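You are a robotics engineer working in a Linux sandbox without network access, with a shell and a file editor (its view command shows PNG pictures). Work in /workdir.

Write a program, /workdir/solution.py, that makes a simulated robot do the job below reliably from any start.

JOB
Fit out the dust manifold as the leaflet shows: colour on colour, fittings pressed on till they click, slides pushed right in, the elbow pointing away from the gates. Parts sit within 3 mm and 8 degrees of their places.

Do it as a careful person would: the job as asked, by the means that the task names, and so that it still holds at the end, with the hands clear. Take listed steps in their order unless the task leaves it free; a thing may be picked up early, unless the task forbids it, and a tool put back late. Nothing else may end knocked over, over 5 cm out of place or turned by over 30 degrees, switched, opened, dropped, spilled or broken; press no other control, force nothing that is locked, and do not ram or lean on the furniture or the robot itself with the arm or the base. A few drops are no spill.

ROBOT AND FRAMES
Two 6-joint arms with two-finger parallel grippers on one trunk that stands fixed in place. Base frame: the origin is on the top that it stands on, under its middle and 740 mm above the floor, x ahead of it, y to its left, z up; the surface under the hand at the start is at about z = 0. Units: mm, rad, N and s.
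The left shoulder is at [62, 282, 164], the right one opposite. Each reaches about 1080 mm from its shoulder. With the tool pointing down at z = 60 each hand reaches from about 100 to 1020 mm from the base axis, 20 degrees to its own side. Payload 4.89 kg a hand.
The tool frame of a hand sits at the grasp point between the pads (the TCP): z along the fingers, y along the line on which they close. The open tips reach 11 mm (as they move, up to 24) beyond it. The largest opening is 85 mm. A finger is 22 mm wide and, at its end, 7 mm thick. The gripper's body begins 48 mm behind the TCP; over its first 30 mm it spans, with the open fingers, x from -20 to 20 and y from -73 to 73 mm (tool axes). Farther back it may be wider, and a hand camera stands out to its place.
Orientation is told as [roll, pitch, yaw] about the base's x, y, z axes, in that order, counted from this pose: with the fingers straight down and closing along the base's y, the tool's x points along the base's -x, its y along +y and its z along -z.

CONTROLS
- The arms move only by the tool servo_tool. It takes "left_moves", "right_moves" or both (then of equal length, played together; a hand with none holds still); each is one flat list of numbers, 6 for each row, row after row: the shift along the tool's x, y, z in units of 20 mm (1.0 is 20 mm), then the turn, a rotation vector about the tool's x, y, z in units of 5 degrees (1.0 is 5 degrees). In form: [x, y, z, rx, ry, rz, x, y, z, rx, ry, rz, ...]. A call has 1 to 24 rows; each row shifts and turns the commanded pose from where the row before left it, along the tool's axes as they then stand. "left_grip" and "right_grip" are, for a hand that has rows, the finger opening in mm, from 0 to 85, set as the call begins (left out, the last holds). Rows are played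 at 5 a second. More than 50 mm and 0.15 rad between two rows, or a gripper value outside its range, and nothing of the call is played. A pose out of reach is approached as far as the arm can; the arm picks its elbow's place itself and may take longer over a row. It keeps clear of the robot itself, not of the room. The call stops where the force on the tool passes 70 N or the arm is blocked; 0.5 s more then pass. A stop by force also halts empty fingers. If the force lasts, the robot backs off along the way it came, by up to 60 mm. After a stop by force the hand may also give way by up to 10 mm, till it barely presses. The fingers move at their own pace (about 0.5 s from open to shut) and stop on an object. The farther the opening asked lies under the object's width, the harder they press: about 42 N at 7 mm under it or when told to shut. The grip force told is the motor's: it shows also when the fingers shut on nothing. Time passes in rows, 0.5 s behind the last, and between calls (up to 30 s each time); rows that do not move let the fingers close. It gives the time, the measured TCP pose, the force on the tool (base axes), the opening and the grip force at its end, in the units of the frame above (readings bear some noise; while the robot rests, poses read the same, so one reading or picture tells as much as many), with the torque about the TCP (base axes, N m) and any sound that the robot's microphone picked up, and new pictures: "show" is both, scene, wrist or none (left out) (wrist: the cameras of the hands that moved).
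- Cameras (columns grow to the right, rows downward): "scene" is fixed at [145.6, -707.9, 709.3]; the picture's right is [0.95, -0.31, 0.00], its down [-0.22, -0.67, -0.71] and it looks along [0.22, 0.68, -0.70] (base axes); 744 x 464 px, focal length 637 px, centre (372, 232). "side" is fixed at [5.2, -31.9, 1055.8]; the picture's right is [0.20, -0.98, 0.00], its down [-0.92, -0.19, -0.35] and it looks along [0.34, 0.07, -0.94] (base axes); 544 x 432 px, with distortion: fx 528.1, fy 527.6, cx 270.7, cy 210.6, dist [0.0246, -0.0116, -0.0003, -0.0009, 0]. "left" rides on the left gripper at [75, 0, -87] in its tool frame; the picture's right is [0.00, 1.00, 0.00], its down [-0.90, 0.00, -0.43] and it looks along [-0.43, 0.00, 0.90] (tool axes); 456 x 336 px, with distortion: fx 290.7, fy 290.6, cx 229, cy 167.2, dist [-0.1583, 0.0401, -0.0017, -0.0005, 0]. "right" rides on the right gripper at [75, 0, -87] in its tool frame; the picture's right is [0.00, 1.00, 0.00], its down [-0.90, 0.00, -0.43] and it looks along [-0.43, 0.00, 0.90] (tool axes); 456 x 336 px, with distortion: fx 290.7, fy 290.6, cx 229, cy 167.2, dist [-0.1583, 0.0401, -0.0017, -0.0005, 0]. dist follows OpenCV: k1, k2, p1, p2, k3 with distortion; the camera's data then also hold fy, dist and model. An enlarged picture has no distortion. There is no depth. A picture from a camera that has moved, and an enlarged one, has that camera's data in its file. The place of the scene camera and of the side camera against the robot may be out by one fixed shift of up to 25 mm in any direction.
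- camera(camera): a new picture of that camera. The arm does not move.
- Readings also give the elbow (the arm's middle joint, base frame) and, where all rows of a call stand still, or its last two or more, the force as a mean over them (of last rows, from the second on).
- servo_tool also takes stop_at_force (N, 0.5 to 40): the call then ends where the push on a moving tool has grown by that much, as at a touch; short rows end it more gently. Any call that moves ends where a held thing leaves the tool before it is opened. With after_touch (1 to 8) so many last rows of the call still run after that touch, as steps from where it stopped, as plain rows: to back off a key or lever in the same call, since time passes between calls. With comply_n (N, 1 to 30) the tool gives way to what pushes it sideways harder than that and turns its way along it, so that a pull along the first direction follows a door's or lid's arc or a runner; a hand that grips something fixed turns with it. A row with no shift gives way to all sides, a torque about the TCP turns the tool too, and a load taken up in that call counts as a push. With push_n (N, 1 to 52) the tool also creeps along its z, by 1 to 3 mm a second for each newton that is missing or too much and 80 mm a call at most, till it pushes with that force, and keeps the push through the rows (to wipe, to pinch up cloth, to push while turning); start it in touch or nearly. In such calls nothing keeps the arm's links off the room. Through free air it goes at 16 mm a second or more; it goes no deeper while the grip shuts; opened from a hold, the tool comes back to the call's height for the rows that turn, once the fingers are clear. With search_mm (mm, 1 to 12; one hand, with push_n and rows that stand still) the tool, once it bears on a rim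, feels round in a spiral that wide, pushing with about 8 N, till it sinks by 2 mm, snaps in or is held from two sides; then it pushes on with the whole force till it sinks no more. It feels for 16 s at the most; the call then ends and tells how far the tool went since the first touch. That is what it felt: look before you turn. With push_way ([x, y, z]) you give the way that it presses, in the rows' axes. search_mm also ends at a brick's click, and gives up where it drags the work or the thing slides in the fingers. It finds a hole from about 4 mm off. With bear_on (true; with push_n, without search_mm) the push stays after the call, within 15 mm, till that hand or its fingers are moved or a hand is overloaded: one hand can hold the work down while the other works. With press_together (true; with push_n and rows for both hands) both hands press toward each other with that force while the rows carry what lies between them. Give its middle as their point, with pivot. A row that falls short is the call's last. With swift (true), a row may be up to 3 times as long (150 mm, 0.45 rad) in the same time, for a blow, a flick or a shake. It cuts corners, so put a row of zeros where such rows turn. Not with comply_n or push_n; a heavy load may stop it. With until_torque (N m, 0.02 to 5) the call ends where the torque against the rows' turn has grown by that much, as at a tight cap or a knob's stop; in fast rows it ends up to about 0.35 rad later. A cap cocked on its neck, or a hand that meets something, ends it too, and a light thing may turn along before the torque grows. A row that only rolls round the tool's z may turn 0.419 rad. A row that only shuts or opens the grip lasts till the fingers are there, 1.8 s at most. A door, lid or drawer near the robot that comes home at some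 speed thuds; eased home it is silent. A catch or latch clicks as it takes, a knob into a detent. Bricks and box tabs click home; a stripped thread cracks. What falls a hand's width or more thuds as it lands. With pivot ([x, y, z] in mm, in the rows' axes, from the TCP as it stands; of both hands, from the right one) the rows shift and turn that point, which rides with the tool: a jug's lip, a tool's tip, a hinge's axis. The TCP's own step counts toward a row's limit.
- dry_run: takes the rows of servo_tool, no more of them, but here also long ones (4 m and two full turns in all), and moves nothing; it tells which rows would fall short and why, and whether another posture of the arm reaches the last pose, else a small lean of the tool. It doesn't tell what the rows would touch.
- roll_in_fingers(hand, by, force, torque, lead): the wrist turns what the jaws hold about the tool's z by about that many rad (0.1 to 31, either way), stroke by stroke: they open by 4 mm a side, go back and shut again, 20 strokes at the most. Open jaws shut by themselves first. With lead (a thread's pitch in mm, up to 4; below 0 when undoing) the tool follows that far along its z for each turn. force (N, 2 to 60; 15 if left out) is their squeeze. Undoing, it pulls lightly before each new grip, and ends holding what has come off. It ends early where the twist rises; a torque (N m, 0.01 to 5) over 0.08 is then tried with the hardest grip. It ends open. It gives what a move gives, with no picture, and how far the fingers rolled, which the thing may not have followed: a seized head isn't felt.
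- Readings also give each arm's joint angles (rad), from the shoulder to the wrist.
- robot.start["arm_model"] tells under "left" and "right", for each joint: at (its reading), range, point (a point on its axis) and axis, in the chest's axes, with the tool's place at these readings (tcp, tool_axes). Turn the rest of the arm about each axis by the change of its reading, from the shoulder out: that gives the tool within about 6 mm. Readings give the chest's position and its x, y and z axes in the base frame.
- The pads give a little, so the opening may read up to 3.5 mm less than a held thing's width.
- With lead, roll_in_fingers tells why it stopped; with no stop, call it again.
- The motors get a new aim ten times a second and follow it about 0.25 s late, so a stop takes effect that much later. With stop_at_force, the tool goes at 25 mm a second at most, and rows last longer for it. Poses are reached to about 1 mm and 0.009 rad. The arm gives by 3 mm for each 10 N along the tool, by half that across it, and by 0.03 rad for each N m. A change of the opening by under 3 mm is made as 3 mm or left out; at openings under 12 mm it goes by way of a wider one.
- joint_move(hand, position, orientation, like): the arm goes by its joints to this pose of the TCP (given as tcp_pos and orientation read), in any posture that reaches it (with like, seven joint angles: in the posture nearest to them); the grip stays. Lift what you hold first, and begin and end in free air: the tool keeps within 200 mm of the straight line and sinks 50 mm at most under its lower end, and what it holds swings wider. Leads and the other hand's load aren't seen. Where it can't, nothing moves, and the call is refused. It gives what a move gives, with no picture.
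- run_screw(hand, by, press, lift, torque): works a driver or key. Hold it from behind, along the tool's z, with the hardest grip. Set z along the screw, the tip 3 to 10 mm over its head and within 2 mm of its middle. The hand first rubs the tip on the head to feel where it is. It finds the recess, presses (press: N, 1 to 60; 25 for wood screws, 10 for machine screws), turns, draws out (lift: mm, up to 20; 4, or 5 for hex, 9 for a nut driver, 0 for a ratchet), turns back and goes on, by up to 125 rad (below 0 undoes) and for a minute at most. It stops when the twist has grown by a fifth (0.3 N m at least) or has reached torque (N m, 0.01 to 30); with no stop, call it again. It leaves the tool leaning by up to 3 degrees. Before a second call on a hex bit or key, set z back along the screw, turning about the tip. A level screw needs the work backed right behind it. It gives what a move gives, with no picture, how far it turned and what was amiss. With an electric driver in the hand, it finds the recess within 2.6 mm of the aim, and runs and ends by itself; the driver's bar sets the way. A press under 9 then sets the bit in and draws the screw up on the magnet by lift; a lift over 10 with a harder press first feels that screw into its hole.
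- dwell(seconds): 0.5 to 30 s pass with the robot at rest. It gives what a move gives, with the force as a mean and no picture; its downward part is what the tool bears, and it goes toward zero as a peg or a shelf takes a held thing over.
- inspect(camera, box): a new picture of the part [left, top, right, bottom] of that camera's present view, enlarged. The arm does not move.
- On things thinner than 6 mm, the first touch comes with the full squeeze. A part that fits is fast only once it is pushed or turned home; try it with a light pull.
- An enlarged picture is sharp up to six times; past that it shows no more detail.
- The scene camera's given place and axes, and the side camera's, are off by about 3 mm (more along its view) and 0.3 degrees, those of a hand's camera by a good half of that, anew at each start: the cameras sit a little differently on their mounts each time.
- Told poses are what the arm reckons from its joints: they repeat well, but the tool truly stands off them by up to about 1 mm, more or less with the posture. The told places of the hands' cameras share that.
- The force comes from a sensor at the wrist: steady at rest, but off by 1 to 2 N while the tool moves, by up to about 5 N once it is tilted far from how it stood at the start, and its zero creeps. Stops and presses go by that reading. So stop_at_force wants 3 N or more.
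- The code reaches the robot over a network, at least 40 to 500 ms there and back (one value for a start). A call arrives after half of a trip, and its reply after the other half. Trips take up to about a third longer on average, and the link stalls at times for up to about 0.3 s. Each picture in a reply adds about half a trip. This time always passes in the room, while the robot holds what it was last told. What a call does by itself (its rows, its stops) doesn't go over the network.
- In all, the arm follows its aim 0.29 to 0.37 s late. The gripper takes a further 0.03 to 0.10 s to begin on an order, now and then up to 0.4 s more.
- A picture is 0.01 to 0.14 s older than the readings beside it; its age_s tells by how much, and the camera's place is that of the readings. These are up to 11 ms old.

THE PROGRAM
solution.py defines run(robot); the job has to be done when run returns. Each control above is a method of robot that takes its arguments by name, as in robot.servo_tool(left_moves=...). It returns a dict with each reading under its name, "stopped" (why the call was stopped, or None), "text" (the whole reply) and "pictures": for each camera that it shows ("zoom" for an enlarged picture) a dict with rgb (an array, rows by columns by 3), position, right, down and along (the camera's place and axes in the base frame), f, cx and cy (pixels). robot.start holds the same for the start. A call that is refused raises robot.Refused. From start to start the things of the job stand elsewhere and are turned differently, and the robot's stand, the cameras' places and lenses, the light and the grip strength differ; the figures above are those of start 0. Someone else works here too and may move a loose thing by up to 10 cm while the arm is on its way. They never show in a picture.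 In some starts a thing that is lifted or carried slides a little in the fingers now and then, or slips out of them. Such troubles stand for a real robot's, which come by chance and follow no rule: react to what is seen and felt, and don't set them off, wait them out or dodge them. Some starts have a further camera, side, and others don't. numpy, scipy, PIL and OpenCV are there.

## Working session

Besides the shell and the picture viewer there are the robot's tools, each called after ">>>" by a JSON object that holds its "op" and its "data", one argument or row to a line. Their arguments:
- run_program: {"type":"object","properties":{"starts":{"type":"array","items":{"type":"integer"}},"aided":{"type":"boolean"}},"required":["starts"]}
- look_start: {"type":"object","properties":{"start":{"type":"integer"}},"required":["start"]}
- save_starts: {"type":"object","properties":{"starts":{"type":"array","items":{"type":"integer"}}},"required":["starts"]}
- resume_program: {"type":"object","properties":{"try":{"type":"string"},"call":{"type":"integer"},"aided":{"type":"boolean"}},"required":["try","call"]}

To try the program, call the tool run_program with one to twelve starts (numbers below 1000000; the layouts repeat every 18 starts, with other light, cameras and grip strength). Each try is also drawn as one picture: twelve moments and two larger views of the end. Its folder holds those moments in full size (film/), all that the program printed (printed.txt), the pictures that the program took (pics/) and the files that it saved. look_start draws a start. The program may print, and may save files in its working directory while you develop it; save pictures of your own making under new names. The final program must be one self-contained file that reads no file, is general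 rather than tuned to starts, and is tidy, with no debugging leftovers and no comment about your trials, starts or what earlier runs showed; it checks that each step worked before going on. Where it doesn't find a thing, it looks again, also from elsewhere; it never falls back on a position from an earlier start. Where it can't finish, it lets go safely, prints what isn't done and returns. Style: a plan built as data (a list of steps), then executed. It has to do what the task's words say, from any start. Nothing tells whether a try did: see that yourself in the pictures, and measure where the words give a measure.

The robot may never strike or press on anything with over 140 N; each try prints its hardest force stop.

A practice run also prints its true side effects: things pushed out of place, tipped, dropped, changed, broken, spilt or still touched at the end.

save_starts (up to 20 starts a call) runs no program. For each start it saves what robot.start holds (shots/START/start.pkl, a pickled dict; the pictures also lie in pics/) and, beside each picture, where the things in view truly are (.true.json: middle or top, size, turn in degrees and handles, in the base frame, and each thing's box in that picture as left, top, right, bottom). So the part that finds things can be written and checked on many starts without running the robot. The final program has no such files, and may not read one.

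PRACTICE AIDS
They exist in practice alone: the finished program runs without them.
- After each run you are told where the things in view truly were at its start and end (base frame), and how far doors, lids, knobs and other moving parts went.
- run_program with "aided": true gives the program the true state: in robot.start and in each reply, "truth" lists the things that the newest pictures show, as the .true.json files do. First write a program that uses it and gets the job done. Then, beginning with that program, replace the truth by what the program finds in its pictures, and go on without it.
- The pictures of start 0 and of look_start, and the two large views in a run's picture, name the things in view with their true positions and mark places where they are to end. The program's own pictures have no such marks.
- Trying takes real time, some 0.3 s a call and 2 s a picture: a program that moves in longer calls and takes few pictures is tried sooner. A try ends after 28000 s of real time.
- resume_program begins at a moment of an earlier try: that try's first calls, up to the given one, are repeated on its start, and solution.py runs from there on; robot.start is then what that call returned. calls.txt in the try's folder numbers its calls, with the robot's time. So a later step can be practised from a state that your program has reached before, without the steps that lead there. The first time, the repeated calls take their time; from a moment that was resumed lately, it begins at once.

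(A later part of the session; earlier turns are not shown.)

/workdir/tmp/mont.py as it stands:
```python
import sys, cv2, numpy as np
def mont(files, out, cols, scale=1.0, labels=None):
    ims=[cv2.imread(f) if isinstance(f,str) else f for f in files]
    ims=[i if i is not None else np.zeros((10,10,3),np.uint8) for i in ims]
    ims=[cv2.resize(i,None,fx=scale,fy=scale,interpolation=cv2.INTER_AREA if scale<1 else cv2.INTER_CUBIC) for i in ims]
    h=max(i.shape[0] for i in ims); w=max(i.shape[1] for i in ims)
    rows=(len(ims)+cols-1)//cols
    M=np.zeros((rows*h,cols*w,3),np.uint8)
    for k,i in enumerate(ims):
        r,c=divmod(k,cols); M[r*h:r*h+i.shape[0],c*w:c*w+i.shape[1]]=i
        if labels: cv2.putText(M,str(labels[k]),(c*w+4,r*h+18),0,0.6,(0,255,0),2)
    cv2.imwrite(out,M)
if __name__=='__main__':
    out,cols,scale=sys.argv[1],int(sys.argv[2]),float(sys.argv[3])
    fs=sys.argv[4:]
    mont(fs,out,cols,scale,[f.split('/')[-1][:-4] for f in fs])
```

```bash
cd /workdir && cat src/85_fit* src/90_job*; cat dev/log.py
```

```text
# ======================================================================================
# Fitting a part
# ======================================================================================

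@dataclass
class Step:
    """Fit a part of this kind and colour to a host."""
    name: str
    kind: Kind
    colour: str
    host: str
    seat: np.ndarray     # the part's pose in the host's frame
    part: Thing = None   # the part that has been put there
    done: bool = False

    def takes(self, thing):
        return thing.kind is self.kind and thing.colour == self.colour


LIFT = 88      # over its seat, a part is clear of all that is fitted already
ON_RIM = 8.5   # a part that stops higher than this over its seat has missed the spigot
SLOT_PROBES = 1.6 * np.array(sorted(itertools.product(range(-2, 3), repeat=2), key=np.linalg.norm)[:13])   # aside, up
SIGHT_LINES = {False: [(-33, 0, 192)], True: [(-40, 80, 192), (-40, -80, 192)]}   # past a short or a long load


def fitting_way(kind, goal, grip):
    """Tool poses: over the place, just before it, at it, and drawn back from it."""
    final, before = goal @ grip.pose, -(kind.depth + 5) * goal[:3, :3] @ kind.way
    return [shift(*before[:2], LIFT) @ final, shift(before) @ final, final] + approach(final)[:2]


def fitting_options(world, hand, step, grip, least):
    """The ways in which the hand can fit a part that it holds so. Each begins with a view of the place."""
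    seat, ways = world.things[step.host].pose @ step.seat, []
    if not can_push(grip):
        return []
    for goal in seat @ step.kind.turns[::3] if step.kind.round else [seat]:
        way = fitting_way(step.kind, goal, grip)
        eye = (way[0] @ hand.camera)[:3, 3]
        for line in np.array(SIGHT_LINES[step.kind in (SLIDE, ELBOW)]) @ way[0][:3, :3].T:
            ways.append([shift(seat[:3, 3] - eye - line * (seat[2, 3] - eye[2]) / line[2]) @ way[0]] + way)
    return hand.options(ways, grip.opening, least=least)


def measure_host(world, picture, host):
    """Find the base, or a gate on it, anew; all that is fitted goes along. Tells whether that worked."""
    picture.screen_with(world.known((host,)))
    score, T = refit(picture, host, LEVEL)
    if score > SURE and host is world.base:
        world.relocate(host, T)
    elif score > SURE:
        moved = shift((T - host.pose)[:3, 3]) @ world.base.pose
        host.seat = inverse(moved) @ T
        world.relocate(world.base, moved)
    return score > SURE


def measured_way(world, hand, step):
    """Measure the load, and give the way to its place for how it now sits in the fingers."""
    measure_load(hand)
    goal = step.kind.aligned(world.things[step.host].pose @ step.seat, hand.load.pose)
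    way = fitting_way(step.kind, goal, hand.grip)
    if not (can_push(hand.grip) and hand.options([way], hand.grip.opening, rests=[hand.other.joints], least=-2)):
        raise Trouble(f"the {hand.load.name} has moved in the fingers")
    return way[:3]


def carry_to_place(world, hand, step, option):
    """Bring the load to just before its place. Gives the tool pose at which it will be home."""
    host = world.things[step.host]
    hand.begin(option)
    if not measure_host(world, hand.look() if host is world.base else hand.look(host, host.middle, 50), host):
        world.lose(world.base)
        raise Trouble(f"the {host.name} is not where it was")
    above, before, _ = measured_way(world, hand, step)
    hand.follow(hand.line(above, 30))
    hand.follow(hand.line(shift(0, 0, 8) @ before, 20))
    _, before, final = measured_way(world, hand, step)
    for _ in range(2):
        hand.follow(hand.line(before, 10))
    return final


def press_on(world, hand, final):
    """Set the load on the spigot below it, and press till it clicks or begins to slide in the fingers."""
    start = hand.pose

    def height():
        return hand.pose[2, 3] - final[2, 3]

    hand.push(-Z, 8, rows=11)
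    if height() > ON_RIM:
        hand.push(-Z, 10, search_mm=4)
    if height() > ON_RIM:
        hand.play(hand.line(start, 8))
        raise Trouble(f"the {hand.load.name} does not go on its spigot")
    for force in (16, 22, 28, 34):
        if "snap" not in world.heard and height() > -3:
            hand.push(-Z, force)
    hand.push(-Z, 2, rows=4)


def slide_in(hand, final):
    """Feel the blade into its slot and ease it home. The base is light, so no push may be hard."""
    start, axes = hand.pose, (final @ inverse(hand.grip.pose))[:3, :3]
    way = axes[:, 1]

    def remaining():
        return way @ (final - hand.pose)[:3, 3]

    def drawn_out():
        return hand.line(shift(way * (way @ (start - hand.pose)[:3, 3])) @ hand.pose, 5)

    for side, up in SLOT_PROBES:
        hand.play(drawn_out() + [shift(axes @ (side, 0, up + 0.5)) @ start])
        hand.push(way, 5, rows=14, comply_n=1.5)
        if remaining() < SLIDE.depth - 3:
            hand.play(hand.line(shift(way * (remaining() - 3)) @ hand.pose, 4), comply_n=2.5, stop_at_force=6)
        if remaining() < SLIDE.depth - 15:
            break
    else:
        hand.play(drawn_out())
        raise Trouble(f"the {hand.load.name} does not enter its slot")
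    for _ in range(3):
        if remaining() > -2 and (hand.idle_force - hand.force) @ way < 2.5:
            hand.push(way, 4.5, rows=8)
    hand.push(way, 1, rows=2)
    return max(0, remaining())


def put_in_place(world, step):
    """Fetch a part, fit it and let it go. Gives the hand that did so."""
    hand = next((hand for hand in world.hands if hand.load), None) or fetch(world, step)
    measure_load(hand)
    options = fitting_options(world, hand, step, hand.grip, least=0)
    if not options:
        hand = hand_over(world, hand, step)
        measure_load(hand)
        options = fitting_options(world, hand, step, hand.grip, least=-2)
    if not options:
        raise Trouble(f"the {hand.load.name} cannot be fitted as it is held")
    part, host = hand.load, world.things[step.host]
    final = carry_to_place(world, hand, step, options[0])
    world.heard = ""
    if step.kind is SLIDE:
        part.seat = step.seat @ shift(-slide_in(hand, final) * Y)
        host.proud = "pop" in world.heard
    else:
        press_on(world, hand, final)
        part.seat, part.proud = step.seat, "snap" not in world.heard
    step.part, part.host = part, host
    world.relocate(host, host.pose)
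    hand.let_go()
    return hand


def press_home(world, part):
    """Push a part that stands proud the rest of the way, with the finger tips."""
    kind, gap = part.kind, part.kind.presses[0].width
    way = part.pose[:3, :3] @ kind.way
    ways = [[shift(70 * Z - 15 * way) @ T, shift(-15 * way) @ T, T] for T in (part.pose @ p.pose for p in kind.presses)]
    extra = [40 * press.pitch for press in kind.presses]
    options = [option for hand in world.hands for option in hand.options(ways, gap, extra=extra, without=(part,))]
    if not options:
        raise Trouble(f"the fingers cannot get at the {part.name} to press it home")
    option = min(options)
    hand, (above, before, touch) = option.hand, option.poses
    hand.begin(option, gap)
    hand.follow(hand.line(before, 15))
    world.heard = ""
    hand.play(hand.line(shift(way * (25 + kind.depth * (kind is SLIDE))) @ before, 2), stop_at_force=5)
    for force in (5,) if kind is SLIDE else (15, 25, 35, 45):
        if "snap" not in world.heard:
            hand.push(way, force)
    hand.push(way, 1, rows=4)
    short_by = way @ (touch - hand.pose)[:3, 3]
    hand.follow(hand.line(before, 10) + [between(before, above, share) for share in (0.3, 0.65, 1)])
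    part.proud = False
    if kind is not SLIDE and "snap" not in world.heard and short_by > 2.5:
        world.lose(part)
        raise Trouble(f"the {part.name} does not click home")
    return hand


def sits_in_place(world, step, hand):
    """Whether the hand's camera shows the step's part in its place. Notes how far a slide stands out."""
    part, host, slide = step.part, step.part.host, step.kind is SLIDE
    picture = hand.look(part, apply(host.pose @ step.seat, step.kind.middle), 70 if slide else 62)
    if slide and not measure_host(world, picture, host):
        return False
    picture.screen_with(world.known((part,)))
    home = host.pose @ step.seat
    if slide:
        part.pose = max((home @ shift(-out * Y) for out in range(0, 50, 2)),
                        key=lambda T: agreement(picture, SLIDE.shape, T, 1.2))
    score, T = refit(picture, part, ON_TABLE if slide else LEVEL)
    distance, angle = apart(part.pose, T)
    found = score > 0.4 and distance < 9 and angle < 5
    if found and slide:
        out = -(inverse(home) @ T)[1, 3]
        part.seat, part.proud = step.seat @ shift(-out * Y), out > 1.5
    world.relocate(host, host.pose)
    return found


def check_place(world, step, hand):
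    """See that the step's part sits in its place, looking from elsewhere too before taking it for gone."""
    base_seen = False
    for view in range(4):
        if view or not hand:
            hand = take_view(world, step.part.middle, 230, from_side(turning_side(view) + Z), step.part)
        if view:
            base_seen |= measure_host(world, hand.look(), world.base)
        if sits_in_place(world, step, hand):
            return
    gone = step.part if base_seen else world.base
    world.lose(gone)
    raise Trouble(f"the {gone.name} is not in its place")


# ======================================================================================
# The job
# ======================================================================================

def all_things():
    things = [Thing("base", BASE, "any"), Thing("leaflet", LEAFLET, "any")]
    things += [Thing(f"{colour} gate", GATE, colour) for colour in COLOURS]
    things += [Thing(f"{colour} cuff", CUFF, colour) for colour in COLOURS]
    things += [Thing("elbow", ELBOW, "grey", tumbled=True)]
    things += [Thing(f"slide {k}", SLIDE, "grey") for k in (1, 2, 3)]
    return things + [Thing(f"cap {k}", CAP, "grey") for k in (1, 2)]


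def make_plan(colours):
    """The leaflet's steps, for the colours of the front spigots from left to right."""
    left, middle, right = (shift(x, BACK_ROW, BASE_TOP) for x in SPIGOT_X)
    plan = [Step("left cap", CAP, "grey", "base", left),
            Step("right cap", CAP, "grey", "base", right),
            Step("elbow", ELBOW, "grey", "base", middle)]
    plan += [Step(f"{colour} gate", GATE, colour, "base", shift(x, FRONT_ROW, BASE_TOP))
             for colour, x in zip(colours, SPIGOT_X)]
    plan += [Step(f"{colour} gate's slide", SLIDE, "grey", f"{colour} gate", shift(0, -29.7, 16.3)) for colour in colours]
    plan += [Step(f"{colour} cuff", CUFF, colour, f"{colour} gate", shift(0, 0, 27)) for colour in colours]
    return plan


def draw_back(world):
    """Bring both hands under the shelf's height, then back from the wall."""
    for hand in world.hands:
        x, _, z = hand.pose[:3, 3]
        low = shift(0, 0, min(0, 288 - z)) @ hand.pose
        for goal in (low, shift(min(0, 400 - x), 0, 0) @ low):
            if apart(hand.pose, goal)[0] > 2:
                hand.follow(hand.line(goal))


def survey(world):
    """Find everything, and check the cameras against the base."""
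    if world.things["leaflet"].pose is None:
        draw_back(world)
        find_leaflet(world)
    find(world, [world.base])
    for hand in world.hands:
        calibrate(world, hand)
    find(world, world.things.values())


def carry_out(world, step):
    """Do what is left to do of a step, and make sure that its part is home."""
    step.done, host = False, world.things[step.host]
    if step.part and step.part.host is not host:
        step.part = None
    find(world, world.things.values())
    hand = None if step.part else put_in_place(world, step)
    for _ in range(3):
        check_place(world, step, hand)
        proud = [thing for thing in (host, step.part) if thing.proud]
        if not proud:
            step.done = True
            return
        hand = press_home(world, proud[0])
    raise Trouble(f"the {step.part.name} does not go home")


def stand_down(world):
    """Set down what is still held, and take both arms away from the work."""
    for hand in world.hands:
        if hand.load:
            put_down(world, hand)
    for hand in sorted(world.hands, key=lambda hand: np.abs(hand.joints - hand.rests).max(1).min(), reverse=True):
        hand.travel(hand.rests[0])


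def recover(world, start_afresh):
    """After trouble: note what has been dropped, get the hands clear, and maybe set a load down."""
    world.call("dwell", seconds=1.5)
    for hand in world.hands:
        if hand.has_dropped:
            part, hand.load = hand.load, None
            world.lose(part)
    for hand in sorted(world.hands, key=lambda hand: hand.load is not None):
        if hand.pose[2, 3] < 170 or world.clearance(hand, hand.joints, hand.gap, hand.held).min() < FREE_AIR:
            goal = shift(60 * (Z if hand.load else -hand.pose[:3, 2])) @ hand.pose
            if hand.options([[goal]], hand.gap, hand.held, rests=[hand.other.joints], least=0):
                hand.play(hand.line(goal, 12), stop_at_force=15)
        if hand.load and start_afresh:
            put_down(world, hand)


def persist(world, name, action, *arguments):
    """Do something, trying again when it goes wrong."""
    for tries in range(9):
        try:
            if tries:
                recover(world, start_afresh=tries % 2 == 0)
            return action(world, *arguments)
        except Trouble as trouble:
            print(f"{name}: {trouble}")
    raise Stuck(f"gave up on the {name}")


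def run(robot):
    world, plan = World(robot, all_things()), []
    try:
        persist(world, "survey", survey)
        plan = make_plan(world.spigot_colours)
        for step in plan + plan:   # the second round sees that all is still in place
            persist(world, step.name, carry_out, step)
    except Stuck as stuck:
        left = [step.name for step in plan if not step.done] if plan else ["all of the job"]
        print(f"Stopped, {stuck}. Not done: {', '.join(left)}.")
    try:
        persist(world, "way to the rest", stand_down)
    except Stuck as stuck:
        print(f"Stopped, {stuck}.")


# ---------------- dev logging wrapper ----------------
import sys, traceback, time, re, pickle
_run = run
class Spy:
    def __init__(s, robot):
        s.robot, s.start, s.Refused, s.n, s.pics, s.truth = robot, robot.start, robot.Refused, 0, 0, {}
    def __getattr__(s, name):
        def call(**k):
            s.n += 1
            if s.n > 900: raise RuntimeError('call budget')
            try: r = getattr(s.robot, name)(**k)
            except s.Refused as e:
                print(f"   #{s.n} {name} REFUSED {e}"); raise
            if 'truth' in r: s.last_truth = r['truth']
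            if name in ('camera', 'inspect'):
                s.pics += 1; print(f"   #{s.n} pic{s.pics} {name} {k} {r.get(k['camera']+'_tcp_pos','')}"); return r
            h = 'left' if 'left_moves' in k or k.get('hand') == 'left' else 'right'
            a = {x: (len(v) // 6 if 'moves' in x else np.round(v, 2).tolist()) for x, v in k.items()}
            notes = [l[:230] for l in r['text'].split('\n') if not re.match(r'(t|left_\w+|right_\w+|left_joint angles|right_joint angles|chest \w+):', l) and 'joints allow' not in l and 'mean force' not in l and l.strip()]
            print(f"   #{s.n} t{r['t']} {a} -> {r[h+'_tcp_pos']} {r[h+'_orientation']} F{r[h+'_wrist_force']} gap {r[h+'_finger_gap']} {notes or ''}".replace("'", ""))
            return r
        return call
np.set_printoptions(suppress=True)
def desc(T): return f"{T[:3,3].round(1)} yaw {heading(T[:3,0]):.1f} tilt {tilt_of(T):.1f}"
def traced(f, show):
    def g(*a, **k):
        t = time.process_time(); r = f(*a, **k); m = show(r, *a, **k)
        if m: print(f" > {f.__name__}: {m} ({time.process_time()-t:.1f}s)")
        return r
    return g
refit = traced(refit, lambda r, p, t, *a, **k: f"{t.name} {r[0]:.2f} {desc(r[1])} moved {(r[1]-t.pose)[:3,3].round(1)} {apart(r[1],t.pose)[1]:.1f}deg")
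recognise = traced(recognise, lambda r, w, p, t, *a: f"{t.name} {r[0]:.2f} {desc(r[1]) if r[1] is not None else ''}")
choose_grasp = traced(choose_grasp, lambda r, *a: f"{r[1].name} {r[0].hand.side} pitch {r[2].pitch:.0f} w {r[2].width} cost {r[0].cost:.0f} {desc(r[2].pose)}")
plan_meeting = traced(plan_meeting, lambda r, *a: f"{desc(r[0])} pitch {r[1].pitch:.0f}" if r else 'none')
calibrate = traced(calibrate, lambda r, w, h: f"{h.side} {h.camera_forward:.1f}")
check_place = traced(check_place, lambda r, w, s, h: f"{s.part.name} proud {s.part.proud} {(s.part.seat-s.seat)[:3,3].round(1)}")
press_home = traced(press_home, lambda r, w, p: p.name)
_co = carry_out
def carry_out(world, step, *a):
    print("== STEP", step.name); sys.stdout.flush()
    pickle.dump({n: (t.pose, t.host and t.host.name, t.seat, t.front_known) for n, t in world.things.items()} | {'colours': world.spigot_colours, 'forward': [h.camera_forward for h in world.hands]}, open(f'state_{world.robot.n}.pkl', 'wb'))
    return _co(world, step, *a)
def run(robot):
    out = sys.stdout; sys.stdout = open('log.txt', 'w', buffering=1)
    try: _run(Spy(robot))
    except Exception: traceback.print_exc(file=sys.stdout)
    sys.stdout.flush()
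    lines = [l for l in open('log.txt') if not l.startswith((' ', '=='))]
    print(''.join(l[:90].rstrip() + '\n' for l in lines)[-400:], file=out)
```

```bash
cd /workdir && cp solution.py dev/sol_run023.py; grep -v "^ " runs/023_start61/log.txt | tail -22; cat dev/show.sh
```

```text
== STEP yellow gate's slide
yellow gate's slide: no way to pass the slide 1 on
== STEP yellow gate's slide
== STEP blue gate's slide
blue gate's slide: the fingers met something beside the slide 3
== STEP blue gate's slide
blue gate's slide: the fingers met something beside the slide 3
== STEP blue gate's slide
blue gate's slide: the fingers met something beside the slide 3
== STEP blue gate's slide
blue gate's slide: the fingers met something beside the slide 3
== STEP blue gate's slide
blue gate's slide: the fingers met something beside the slide 3
== STEP blue gate's slide
blue gate's slide: the fingers met something beside the slide 3
== STEP blue gate's slide
blue gate's slide: the fingers met something beside the slide 3
== STEP blue gate's slide
blue gate's slide: the fingers met something beside the slide 3
== STEP blue gate's slide
blue gate's slide: the fingers met something beside the slide 3
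Stopped, gave up on the blue gate's slide. Not done: blue gate's slide, red cuff, yellow cuff, blue cuff.
#!/bin/bash
# show.sh RUN PATTERN BEFORE AFTER [N]
grep -n -m${5:-1} "$2" -B$3 -A$4 runs/$1/log.txt | grep -v "plan_meeting: none" | sed -E 's/push_way: \[[^]]*\]//; s/^[0-9]+[-:] *//; s/_moves//; s/ \([0-9.]+s\)//; s/; the commanded pose.*//; s/\{.camera.: .(left|right).(, .box.*)?\}/\1/; s/the force on the tool changed by as much as was asked/touch/; s/  +/ /g' | cut -c1-${W:-210}
```

View /workdir/runs/023_start61/film.png

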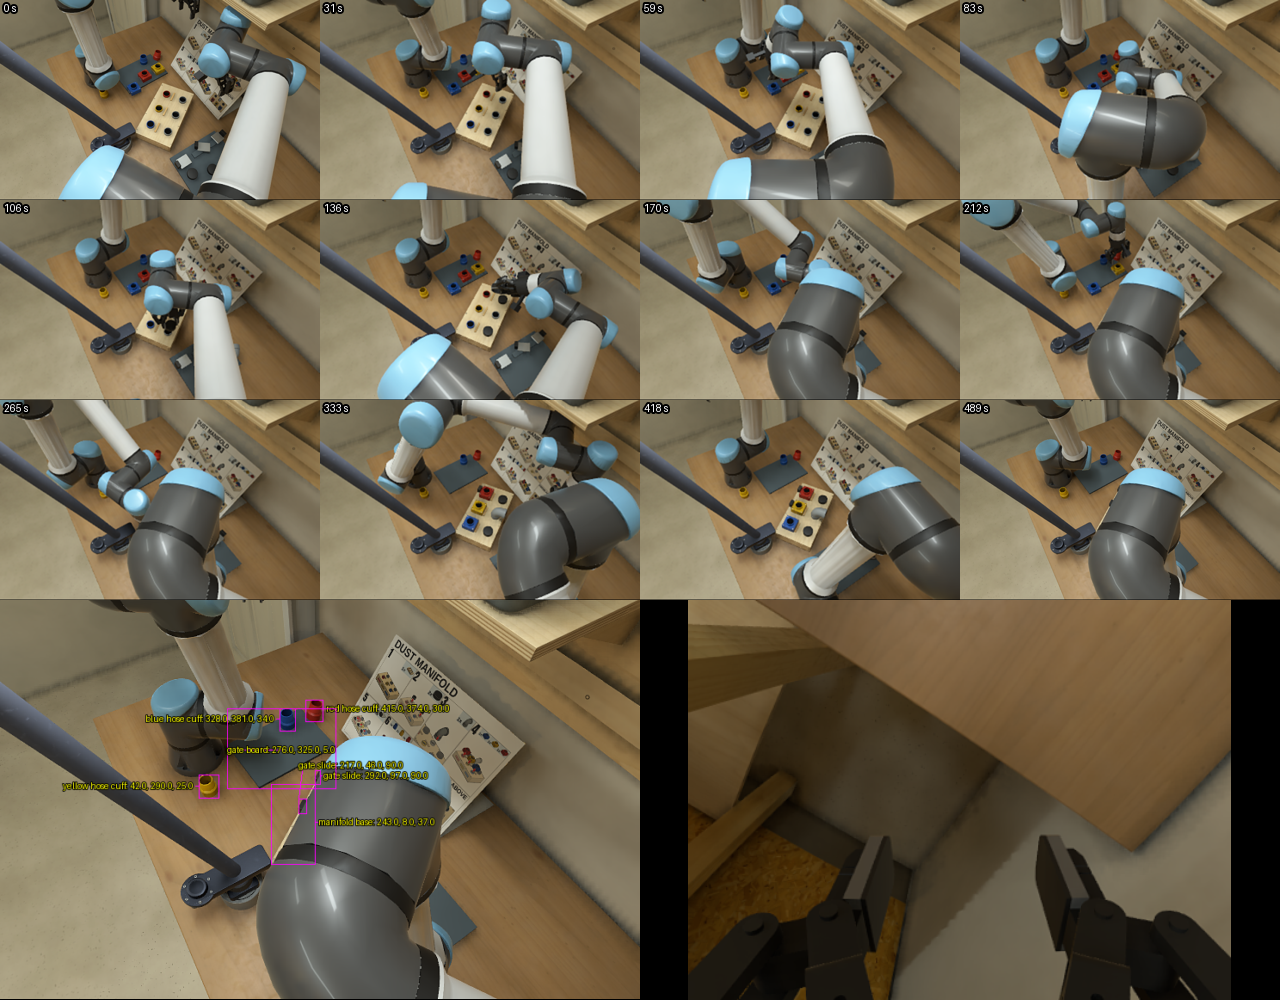

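View /workdir/runs/023_start47/film.png

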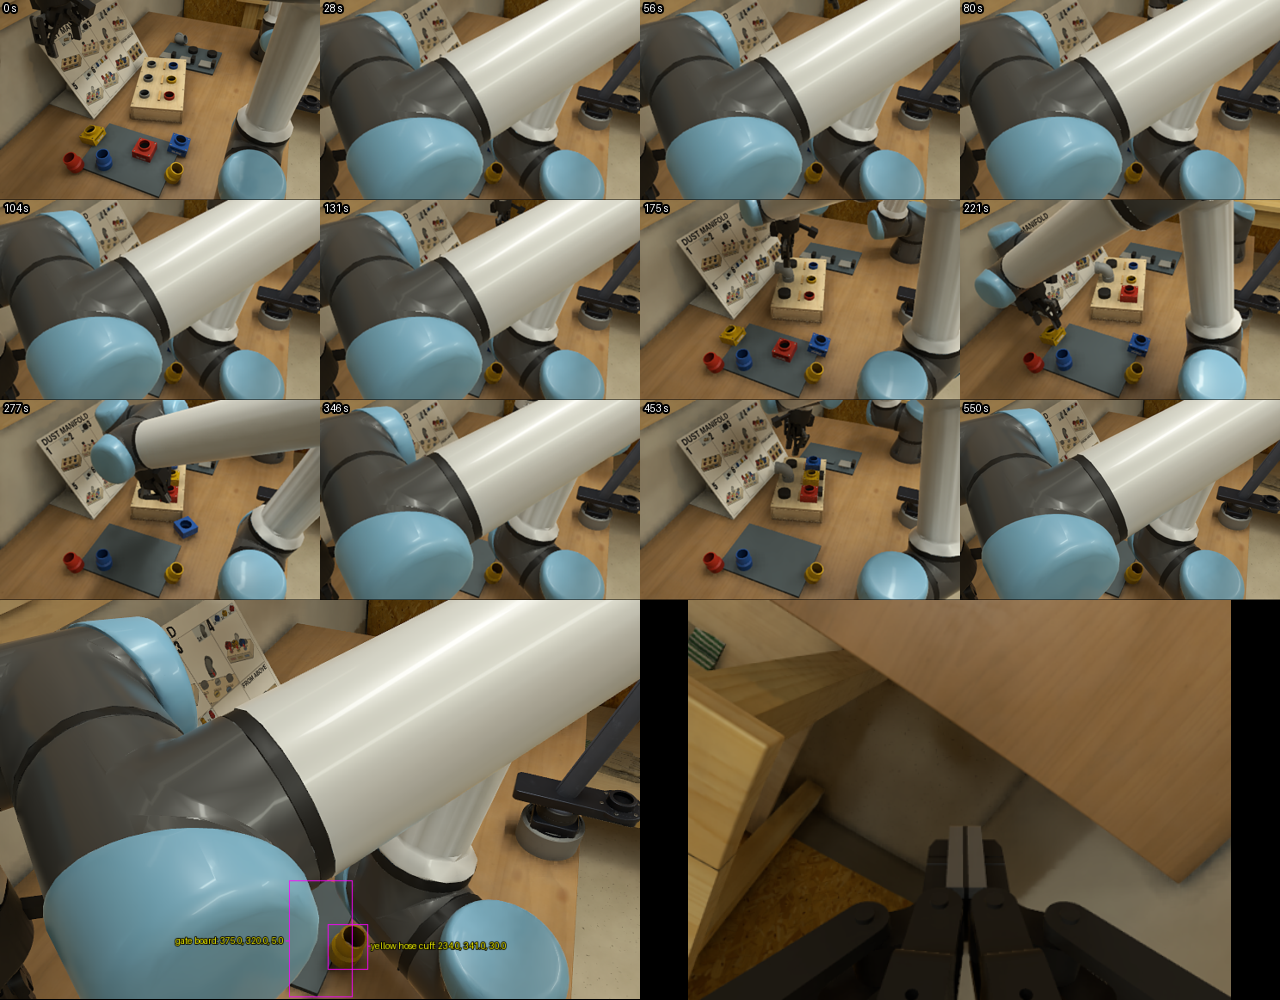

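```bash
cd /workdir && W=230 dev/show.sh 023_start61 "the fingers met something" 22 22
```

```text
> plan_meeting: [270. 0. 230.] yaw -155.5 tilt 26.8 pitch 15
> choose_grasp: slide 3 right pitch 70 w 43 cost 2864 [ 0. 50.7 7.3] yaw -90.0 tilt 110.0
#261 t395.8 {right: 1, right_grip: 56.0} -> [187.3, 87.7, 175.3] [-0.011, 0.253, 2.159] F[0.2, -0.6, 0.7] gap 55.6 
#262 t401.5 {right: 24} -> [375.3, -259.4, 73.3] [-0.251, 0.951, -0.88] F[1.1, -3.4, -1.6] gap 55.6 
#263 t402.4 {right: 1} -> [370.1, -254.7, 64.9] [-0.405, 0.998, -1.075] F[0.9, -3.9, -1.6] gap 55.6 
#264 pic81 inspect right 
> recognise: slide 3 0.86 [ 284.2 -193.5 13.3] yaw -131.9 tilt 16.1
> refit: slide 3 0.90 [ 284.2 -193.5 13.3] yaw -131.9 tilt 16.2 moved [-1.1 -0.7 -2.6] 0.4deg
> plan_meeting: [270. 0. 230.] yaw -155.5 tilt 26.8 pitch 15
> choose_grasp: slide 3 right pitch 70 w 43 cost 2120 [ 0. 50.7 7.3] yaw -90.0 tilt 110.0
#265 t404.2 {right: 2, right_grip: 56.0} -> [349.9, -242.1, 50.1] [-0.391, 1.002, -1.063] F[1.3, -4.2, -1.4] gap 55.6 
#266 t405.8 {right: 4, stop_at_force: 7} -> [340.3, -234.5, 43.1] [-0.385, 1.004, -1.059] F[0.2, -2.5, 0.4] gap 55.6 ["stopped in row 3 (right hand): touch
blue gate's slide: the fingers met something beside the slide 3
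#267 t407.9 {seconds: 1.5} -> [339.6, -235.3, 43.1] [-0.389, 1.002, -1.061] F[0.6, -3.0, -1.1] gap 55.6 
#268 t410.9 {right: 5, stop_at_force: 15} -> [382.7, -264.8, 72.6] [-0.391, 1.002, -1.063] F[0.4, -3.4, -2.2] gap 55.6 
== STEP blue gate's slide
> plan_meeting: [270. 0. 230.] yaw -155.5 tilt 26.8 pitch 15
> choose_grasp: slide 3 right pitch 70 w 43 cost 5141 [ 0. 50.7 7.3] yaw -90.0 tilt 110.0
#269 t412.3 {right: 1} -> [368.2, -255.9, 62.4] [-0.398, 0.991, -1.068] F[1.8, -4.1, -1.2] gap 55.6 
#270 pic82 inspect right 
> recognise: slide 3 0.82 [ 280. -192.2 13.3] yaw -131.5 tilt 16.3
> refit: slide 3 0.86 [ 280. -192.2 13.3] yaw -131.5 tilt 16.3 moved [-4.2 1.3 0. ] 0.4deg
```

```bash
cd /workdir && W=200 dev/show.sh 023_start47 "STEP red cuff" 0 75
```

```text
== STEP red cuff
> choose_grasp: red cuff left pitch 0 w 44 cost 1546 [ 0. 0. 27.5] yaw 75.0 tilt 180.0
#317 t486.0 {left: 1, left_grip: 57.0} -> [334.8, -100.6, 172.0] [-0.009, 0.262, -2.871] F[0.0, -0.6, -0.1] gap 56.8 
#318 t490.3 {left: 17} -> [514.5, 429.0, 93.2] [-0.11, -0.22, -1.911] F[-0.2, -1.1, 0.9] gap 56.8 
#319 pic99 inspect left 
> recognise: red cuff 0.60 [502.4 410.9 4.1] yaw 10.0 tilt 14.7
> refit: red cuff 0.64 [502.3 410.9 4. ] yaw -7.4 tilt 14.6 moved [ 3.9 -2.8 -0.3] 1.7deg
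> choose_grasp: red cuff left pitch 0 w 44 cost 796 [ 0. 0. 27.5] yaw 75.0 tilt 180.0
#320 t492.9 {left: 2, left_grip: 57.0} -> [512.8, 422.8, 69.7] [-0.11, -0.232, -1.894] F[-0.5, -0.4, 1.1] gap 56.8 
#321 t495.2 {left: 5, stop_at_force: 7} -> [506.6, 415.8, 30.2] [-0.107, -0.237, -1.889] F[-0.4, -0.5, 1.8] gap 56.8 
#322 t496.9 {left: 1, left_grip: 0.0} -> [506.6, 415.8, 30.3] [-0.107, -0.237, -1.889] F[-0.1, -0.2, 1.9] gap 44.0 
#323 t498.5 {left: 4} -> [506.6, 415.6, 100.2] [-0.107, -0.237, -1.889] F[-0.3, -1.0, 0.9] gap 44.0 
#324 pic100 inspect left 
> refit: red cuff 0.59 [502.4 409.6 74.4] yaw -3.2 tilt 15.6 moved [-0.7 -1.6 0.6] 2.2deg
#325 t500.6 {left: 10} -> [479.4, 286.5, 134.6] [-0.073, -0.153, -2.213] F[0.1, -0.3, 0.4] gap 0.0 [stopped in row 4 (left hand): the held thing left the tool
red cuff: the red cuff slipped out of the fingers
#326 t502.7 {seconds: 1.5} -> [128.1, -806.7, 262.4] [-0.004, -0.007, -1.745] F[-0.2, -0.1, -0.4] gap 0.0 
#327 t505.8 {left: 5, stop_at_force: 15} -> [488.7, 290.9, 193.5] [-0.072, -0.154, -2.211] F[-1.2, -0.7, -0.1] gap 0.0 
== STEP red cuff
#328 t508.0 {left: 6} -> [450.8, 276.2, 295.8] [-0.005, 0.262, -2.794] F[0.9, -0.9, 0.8] gap 0.0 
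#329 pic101 camera left 
#330 pic102 inspect left 
> recognise: red gate -0.12 [563.9 264.2 9.9] yaw 87.0 tilt 3.9
> recognise: red cuff 0.28 [584.5 261.7 29.4] yaw -72.6 tilt 101.8
#331 t512.5 {left: 8} -> [271.2, 9.4, 295.7] [-0.002, 0.265, 2.794] F[0.9, -0.2, 0.4] gap 0.0 
#332 pic103 camera left 
#333 t515.2 {left: 6} -> [337.8, -233.9, 279.6] [0.348, 0.264, 2.791] F[0.5, -0.7, 0.9] gap 0.0 
#334 pic104 camera left 
#335 t519.3 {left: 13} -> [314.0, 256.1, 295.8] [-0.002, 0.256, -2.096] F[0.3, -0.6, 0.4] gap 0.0 
#336 pic105 camera left 
#337 pic106 inspect left 
> recognise: red gate -0.05 [554.9 264.2 19.5] yaw 33.8 tilt 23.8
> recognise: red cuff 0.50 [585.5 261.8 21.8] yaw -69.0 tilt 96.2
red cuff: the fingers cannot get at the red cuff
#338 t523.9 {seconds: 1.5} -> [128.1, -806.7, 262.4] [-0.004, -0.007, -1.745] F[-0.1, -0.3, -0.6] gap 0.0 
== STEP red cuff
red cuff: the fingers cannot get at the red cuff
#339 t526.8 {seconds: 1.5} -> [128.1, -806.7, 262.4] [-0.004, -0.007, -1.745] F[-0.1, -0.1, -0.6] gap 0.0 
== STEP red cuff
red cuff: the fingers cannot get at the red cuff
#340 t529.7 {seconds: 1.5} -> [128.1, -806.7, 262.4] [-0.004, -0.007, -1.745] F[-0.3, -0.3, -0.5] gap 0.0 
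== STEP red cuff
red cuff: the fingers cannot get at the red cuff
#341 t532.6 {seconds: 1.5} -> [128.1, -806.7, 262.4] [-0.004, -0.007, -1.745] F[-0.3, 0.0, -0.6] gap 0.0 
== STEP red cuff
red cuff: the fingers cannot get at the red cuff
#342 t535.6 {seconds: 1.5} -> [128.1, -806.7, 262.4] [-0.004, -0.007, -1.745] F[-0.3, -0.1, -0.6] gap 0.0 
== STEP red cuff
red cuff: the fingers cannot get at the red cuff
#343 t538.6 {seconds: 1.5} -> [128.1, -806.7, 262.4] [-0.004, -0.007, -1.745] F[-0.2, -0.1, -0.8] gap 0.0 
== STEP red cuff
red cuff: the fingers cannot get at the red cuff
#344 t541.5 {seconds: 1.5} -> [128.1, -806.7, 262.4] [-0.004, -0.007, -1.745] F[-0.4, 0.0, -0.7] gap 0.0 
== STEP red cuff
red cuff: the fingers cannot get at the red cuff
Stopped, gave up on the red cuff. Not done: red cuff, yellow cuff, blue cuff.
#345 t547.7 {left: 23} -> [381.3, 646.7, 259.9] [-0.002, 0.002, 0.965] F[0.0, -0.8, 0.2] gap 0.0 
#346 t549.9 {right: 7} -> [382.1, -646.1, 260.6] [-0.007, -0.002, -0.96] F[-0.7, -0.4, -0.6] gap 0.0 
```

```bash
cd /workdir && ls runs/023_start61/pics | sed -n '78,95p'; ls runs/023_start47/pics | tail -12; grep -n "choose_grasp\|met something\|no way\|recognise: slide 3" runs/023_start61/log.txt | tail -50 | cut -c1-150
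```

```text
104_zoom.png
108_zoom.json
108_zoom.png
111_zoom.json
111_zoom.png
119_zoom.json
119_zoom.png
122_left.json
122_left.png
123_zoom.json
123_zoom.png
127_zoom.json
127_zoom.png
137_zoom.json
137_zoom.png
139_zoom.json
139_zoom.png
143_zoom.json
374_left.json
374_left.png
375_zoom.json
375_zoom.png
377_left.json
377_left.png
379_left.json
379_left.png
381_left.json
381_left.png
382_zoom.json
382_zoom.png
195: > choose_grasp: red gate left pitch 0 w 56 cost 839 [ 0.   0.  28.2] yaw -0.0 tilt 180.0 (0.1s)
201: > choose_grasp: red gate left pitch 0 w 56 cost 357 [ 0.   0.  28.2] yaw -0.0 tilt 180.0 (0.1s)
233: > choose_grasp: yellow gate left pitch 0 w 56 cost 784 [ 0.   0.  28.2] yaw -0.0 tilt 180.0 (0.1s)
238: > choose_grasp: yellow gate left pitch 0 w 56 cost 360 [ 0.   0.  28.2] yaw -0.0 tilt 180.0 (0.1s)
270: > choose_grasp: blue gate left pitch 15 w 56 cost 1091 [ 4.1 -0.  30.4] yaw -0.0 tilt 165.0 (0.1s)
275: > choose_grasp: blue gate left pitch 15 w 56 cost 733 [ 4.1 -0.  30.4] yaw -0.0 tilt 165.0 (0.1s)
303: > choose_grasp: slide 2 left pitch 15 w 28 cost 2193 [ -0.  -16.4  31.1] yaw 90.0 tilt 165.0 (0.2s)
311: > choose_grasp: slide 2 left pitch 15 w 28 cost 733 [ -0.  -16.4  31.1] yaw 90.0 tilt 165.0 (0.1s)
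362: > choose_grasp: slide 1 left pitch 15 w 28 cost 1739 [ 0.  -6.6 31.1] yaw 90.0 tilt 165.0 (0.4s)
376: > choose_grasp: slide 1 left pitch 15 w 28 cost 774 [ 0.  -6.6 31.1] yaw 90.0 tilt 165.0 (0.2s)
384:yellow gate's slide: no way to pass the slide 1 on
391:yellow gate's slide: no way to pass the slide 1 on
406: > choose_grasp: slide 1 right pitch 15 w 28 cost 2566 [ -0.  -16.4  31.1] yaw 90.0 tilt 165.0 (0.1s)
414: > choose_grasp: slide 1 right pitch 15 w 28 cost 727 [ -0.  -16.4  31.1] yaw 90.0 tilt 165.0 (0.1s)
452: > choose_grasp: slide 3 right pitch 70 w 43 cost 2864 [ 0.  50.7  7.3] yaw -90.0 tilt 110.0 (0.3s)
457: > recognise: slide 3 0.86 [ 284.2 -193.5   13.3] yaw -131.9 tilt 16.1 (0.3s)
465: > choose_grasp: slide 3 right pitch 70 w 43 cost 2120 [ 0.  50.7  7.3] yaw -90.0 tilt 110.0 (0.3s)
468:blue gate's slide: the fingers met something beside the slide 3
484: > choose_grasp: slide 3 right pitch 70 w 43 cost 5141 [ 0.  50.7  7.3] yaw -90.0 tilt 110.0 (0.3s)
487: > recognise: slide 3 0.82 [ 280.  -192.2   13.3] yaw -131.5 tilt 16.3 (0.3s)
501: > choose_grasp: slide 3 right pitch 70 w 43 cost 5114 [ 0.  50.7  7.3] yaw -90.0 tilt 110.0 (0.3s)
504:blue gate's slide: the fingers met something beside the slide 3
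520: > choose_grasp: slide 3 right pitch 70 w 43 cost 8135 [ 0.  50.7  7.3] yaw -90.0 tilt 110.0 (0.4s)
523: > recognise: slide 3 0.83 [ 278.1 -191.4   13.4] yaw -131.4 tilt 16.1 (0.4s)
537: > choose_grasp: slide 3 right pitch 70 w 43 cost 8074 [ 0.  50.7  7.3] yaw -90.0 tilt 110.0 (0.3s)
540:blue gate's slide: the fingers met something beside the slide 3
556: > choose_grasp: slide 3 right pitch 70 w 43 cost 11097 [ 0.  50.7  7.3] yaw -90.0 tilt 110.0 (0.4s)
559: > recognise: slide 3 0.82 [ 277.  -190.8   13.4] yaw -131.3 tilt 16.1 (0.3s)
573: > choose_grasp: slide 3 right pitch 70 w 43 cost 11074 [ 0.  50.7  7.3] yaw -90.0 tilt 110.0 (0.3s)
576:blue gate's slide: the fingers met something beside the slide 3
592: > choose_grasp: slide 3 right pitch 70 w 43 cost 14096 [ 0.  50.7  7.3] yaw -90.0 tilt 110.0 (0.3s)
595: > recognise: slide 3 0.84 [ 275.  -191.1   13.3] yaw -130.9 tilt 16.1 (0.4s)
609: > choose_grasp: slide 3 right pitch 70 w 43 cost 14088 [ 0.  50.7  7.3] yaw -90.0 tilt 110.0 (0.4s)
612:blue gate's slide: the fingers met something beside the slide 3
628: > choose_grasp: slide 3 right pitch 70 w 43 cost 17112 [ 0.  50.7  7.3] yaw -90.0 tilt 110.0 (0.4s)
631: > recognise: slide 3 0.82 [ 274.7 -190.8   13.1] yaw -130.9 tilt 16.0 (0.3s)
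645: > choose_grasp: slide 3 right pitch 70 w 43 cost 17122 [ 0.  50.7  7.3] yaw -90.0 tilt 110.0 (0.4s)
648:blue gate's slide: the fingers met something beside the slide 3
664: > choose_grasp: slide 3 right pitch 70 w 43 cost 20145 [ 0.  50.7  7.3] yaw -90.0 tilt 110.0 (0.4s)
667: > recognise: slide 3 0.83 [ 273.8 -190.5   13.3] yaw -130.8 tilt 16.0 (0.3s)
681: > choose_grasp: slide 3 right pitch 70 w 43 cost 20096 [ 0.  50.7  7.3] yaw -90.0 tilt 110.0 (0.4s)
684:blue gate's slide: the fingers met something beside the slide 3
700: > choose_grasp: slide 3 right pitch 70 w 43 cost 23121 [ 0.  50.7  7.3] yaw -90.0 tilt 110.0 (0.3s)
703: > recognise: slide 3 0.81 [ 271.8 -189.8   13.3] yaw -130.5 tilt 16.0 (0.3s)
718: > choose_grasp: slide 3 right pitch 70 w 43 cost 23079 [ 0.  50.7  7.3] yaw -90.0 tilt 110.0 (0.4s)
721:blue gate's slide: the fingers met something beside the slide 3
738: > choose_grasp: slide 3 right pitch 70 w 43 cost 26101 [ 0.  50.7  7.3] yaw -90.0 tilt 110.0 (0.4s)
741: > recognise: slide 3 0.83 [ 270.9 -189.3   13.3] yaw -130.4 tilt 16.0 (0.3s)
756: > choose_grasp: slide 3 right pitch 70 w 43 cost 26090 [ 0.  50.7  7.3] yaw -90.0 tilt 110.0 (0.4s)
759:blue gate's slide: the fingers met something beside the slide 3
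```

```bash
cd /workdir && ls runs/023_start61/pics/*.png | tail -14; ls runs/023_start61/pics/*.png | tail -10 | head -2 | xargs python3 tmp/mont.py tmp/m.png 3 1 runs/023_start47/pics/382_zoom.png runs/023_start47/pics/381_left.png; sed -n 360,410p runs/023_start61/log.txt | cut -c1-170
```

```text
runs/023_start61/pics/280_zoom.png
runs/023_start61/pics/284_zoom.png
runs/023_start61/pics/285_zoom.png
runs/023_start61/pics/288_zoom.png
runs/023_start61/pics/298_zoom.png
runs/023_start61/pics/303_zoom.png
runs/023_start61/pics/309_zoom.png
runs/023_start61/pics/316_zoom.png
runs/023_start61/pics/322_zoom.png
runs/023_start61/pics/329_zoom.png
runs/023_start61/pics/335_zoom.png
runs/023_start61/pics/341_zoom.png
runs/023_start61/pics/348_zoom.png
runs/023_start61/pics/354_zoom.png
 > plan_meeting: none (0.0s)
 > plan_meeting: none (0.0s)
 > choose_grasp: slide 1 left pitch 15 w 28 cost 1739 [ 0.  -6.6 31.1] yaw 90.0 tilt 165.0 (0.4s)
   #214 t315.8 {left_moves: 16} -> [432.3, -201.7, 101.7] [0.051, 0.075, 0.14] F[-0.5, 0.7, 0.6] gap 41.6 
   #215 pic70 inspect {'camera': 'left', 'box': [97, 16, 360, 211]} 
 > recognise: slide 1 0.73 [ 411.4 -202.2    5.4] yaw 97.3 tilt 20.0 (0.3s)
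 > refit: slide 1 0.78 [ 411.4 -202.3    5.4] yaw 97.3 tilt 20.0 moved [ 1.1 -2.3 -4. ] 0.9deg (0.0s)
 > plan_meeting: none (0.0s)
 > plan_meeting: none (0.0s)
 > plan_meeting: none (0.0s)
 > plan_meeting: none (0.0s)
 > plan_meeting: none (0.0s)
 > plan_meeting: none (0.0s)
 > plan_meeting: none (0.0s)
 > plan_meeting: none (0.0s)
 > plan_meeting: none (0.0s)
 > choose_grasp: slide 1 left pitch 15 w 28 cost 774 [ 0.  -6.6 31.1] yaw 90.0 tilt 165.0 (0.2s)
   #216 t317.4 {left_moves: 2, left_grip: 41.0} -> [431.4, -202.1, 72.6] [0.047, 0.086, 0.142] F[-0.2, 0.3, 0.5] gap 41.6 
   #217 t319.7 {left_moves: 5, stop_at_force: 7} -> [428.8, -201.0, 31.6] [0.047, 0.086, 0.132] F[0.2, 0.6, 0.3] gap 41.6 
   #218 t320.8 {left_moves: 1, left_grip: 0.0} -> [429.0, -201.0, 31.9] [0.047, 0.085, 0.126] F[-0.2, 1.0, 0.2] gap 28.1 
   #219 t322.2 {left_moves: 4} -> [428.7, -200.9, 101.5] [0.047, 0.085, 0.126] F[0.0, 0.1, -0.3] gap 28.1 
   #220 pic71 inspect {'camera': 'left', 'box': [52, 29, 403, 287]} 
 > refit: slide 1 0.72 [ 410.9 -201.7   75.7] yaw 97.7 tilt 20.3 moved [-0.1  0.4  0.5] 0.7deg (0.0s)
 > plan_meeting: none (0.0s)
yellow gate's slide: no way to pass the slide 1 on
   #221 t324.4 {seconds: 1.5} -> [126.3, -805.8, 260.1] [0.002, 0.002, -1.754] F[0.3, -0.5, 0.3] gap 58.0 
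   #222 t327.5 {left_moves: 6, stop_at_force: 15} -> [428.8, -200.8, 162.2] [0.047, 0.085, 0.126] F[0.4, 0.6, -0.6] gap 28.1 
== STEP yellow gate's slide
   #223 pic72 inspect {'camera': 'left', 'box': [52, 28, 405, 288]} 
 > refit: slide 1 0.72 [ 411.  -201.9  136. ] yaw 97.6 tilt 20.3 moved [ 0.  0. -0.] 0.2deg (0.0s)
 > plan_meeting: none (0.0s)
yellow gate's slide: no way to pass the slide 1 on
   #224 t329.7 {seconds: 1.5} -> [126.3, -805.8, 260.1] [0.002, 0.002, -1.754] F[0.4, -0.9, 0.4] gap 58.0 
   #225 t332.7 {left_moves: 6, stop_at_force: 15} -> [429.1, -200.4, 222.3] [0.047, 0.085, 0.126] F[-0.1, 0.5, -0.1] gap 28.1 
   #226 t334.9 {left_moves: 4} -> [466.6, -236.2, 142.5] [-0.016, -0.265, 0.511] F[0.4, 0.4, 0.4] gap 28.1 
   #227 t336.2 {left_moves: 3} -> [467.1, -236.3, 92.3] [-0.001, -0.269, 0.516] F[0.2, 1.0, 0.6] gap 28.1 
   #228 t340.4 {left_moves: 18, stop_at_force: 4} -> [466.8, -236.6, 31.2] [-0.005, -0.262, 0.51] F[-0.2, 0.5, 1.6] gap 28.1 ["stopped in row 18 (left hand): the force on
   #229 t341.4 {left_moves: 1, left_grip: 41.1} -> [466.8, -236.6, 31.1] [-0.005, -0.262, 0.51] F[-0.2, 0.5, 1.0] gap 41.6 
   #230 t342.9 {left_moves: 4} -> [451.8, -244.2, 93.6] [-0.005, -0.262, 0.51] F[0.3, 1.3, 0.1] gap 41.6 
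== STEP yellow gate's slide
   #231 t344.9 {left_moves: 5} -> [468.9, -229.3, 220.0] [0.004, 0.26, 0.698] F[-0.2, 1.1, 0.1] gap 41.6 
   #232 pic73 camera {'camera': 'left'} 
   #233 pic74 inspect {'camera': 'left', 'box': [150, 69, 311, 188]} 
 > recognise: slide 1 0.93 [ 460.4 -240.3    0. ] yaw 119.8 tilt 0.2 (0.4s)
 > recognise: cap 2 0.20 [ 433.7 -256.9    0.7] yaw -0.3 tilt 6.6 (0.2s)
 > recognise: elbow 0.25 [ 438.4 -254.2    0.7] yaw -59.9 tilt 11.2 (0.8s)
 > choose_grasp: slide 1 right pitch 15 w 28 cost 2566 [ -0.  -16.4  31.1] yaw 90.0 tilt 165.0 (0.1s)
   #234 t355.7 {left_moves: 24} -> [406.9, 531.3, 212.7] [0.145, 0.175, 0.765] F[-0.1, 0.7, -0.4] gap 41.6 
   #235 t357.1 {left_moves: 3} -> [381.4, 647.8, 259.6] [-0.004, 0.0, 0.962] F[0.3, 0.3, 0.0] gap 41.6 
   #236 t358.1 {right_moves: 1, right_grip: 41.0} -> [126.4, -805.7, 260.0] [0.002, 0.002, -1.754] F[0.1, -0.7, 0.4] gap 40.8 
   #237 t363.0 {right_moves: 20} -> [489.0, -223.9, 93.5] [-0.004, 0.26, 0.52] F[0.3, -1.0, 1.0] gap 40.8 
```

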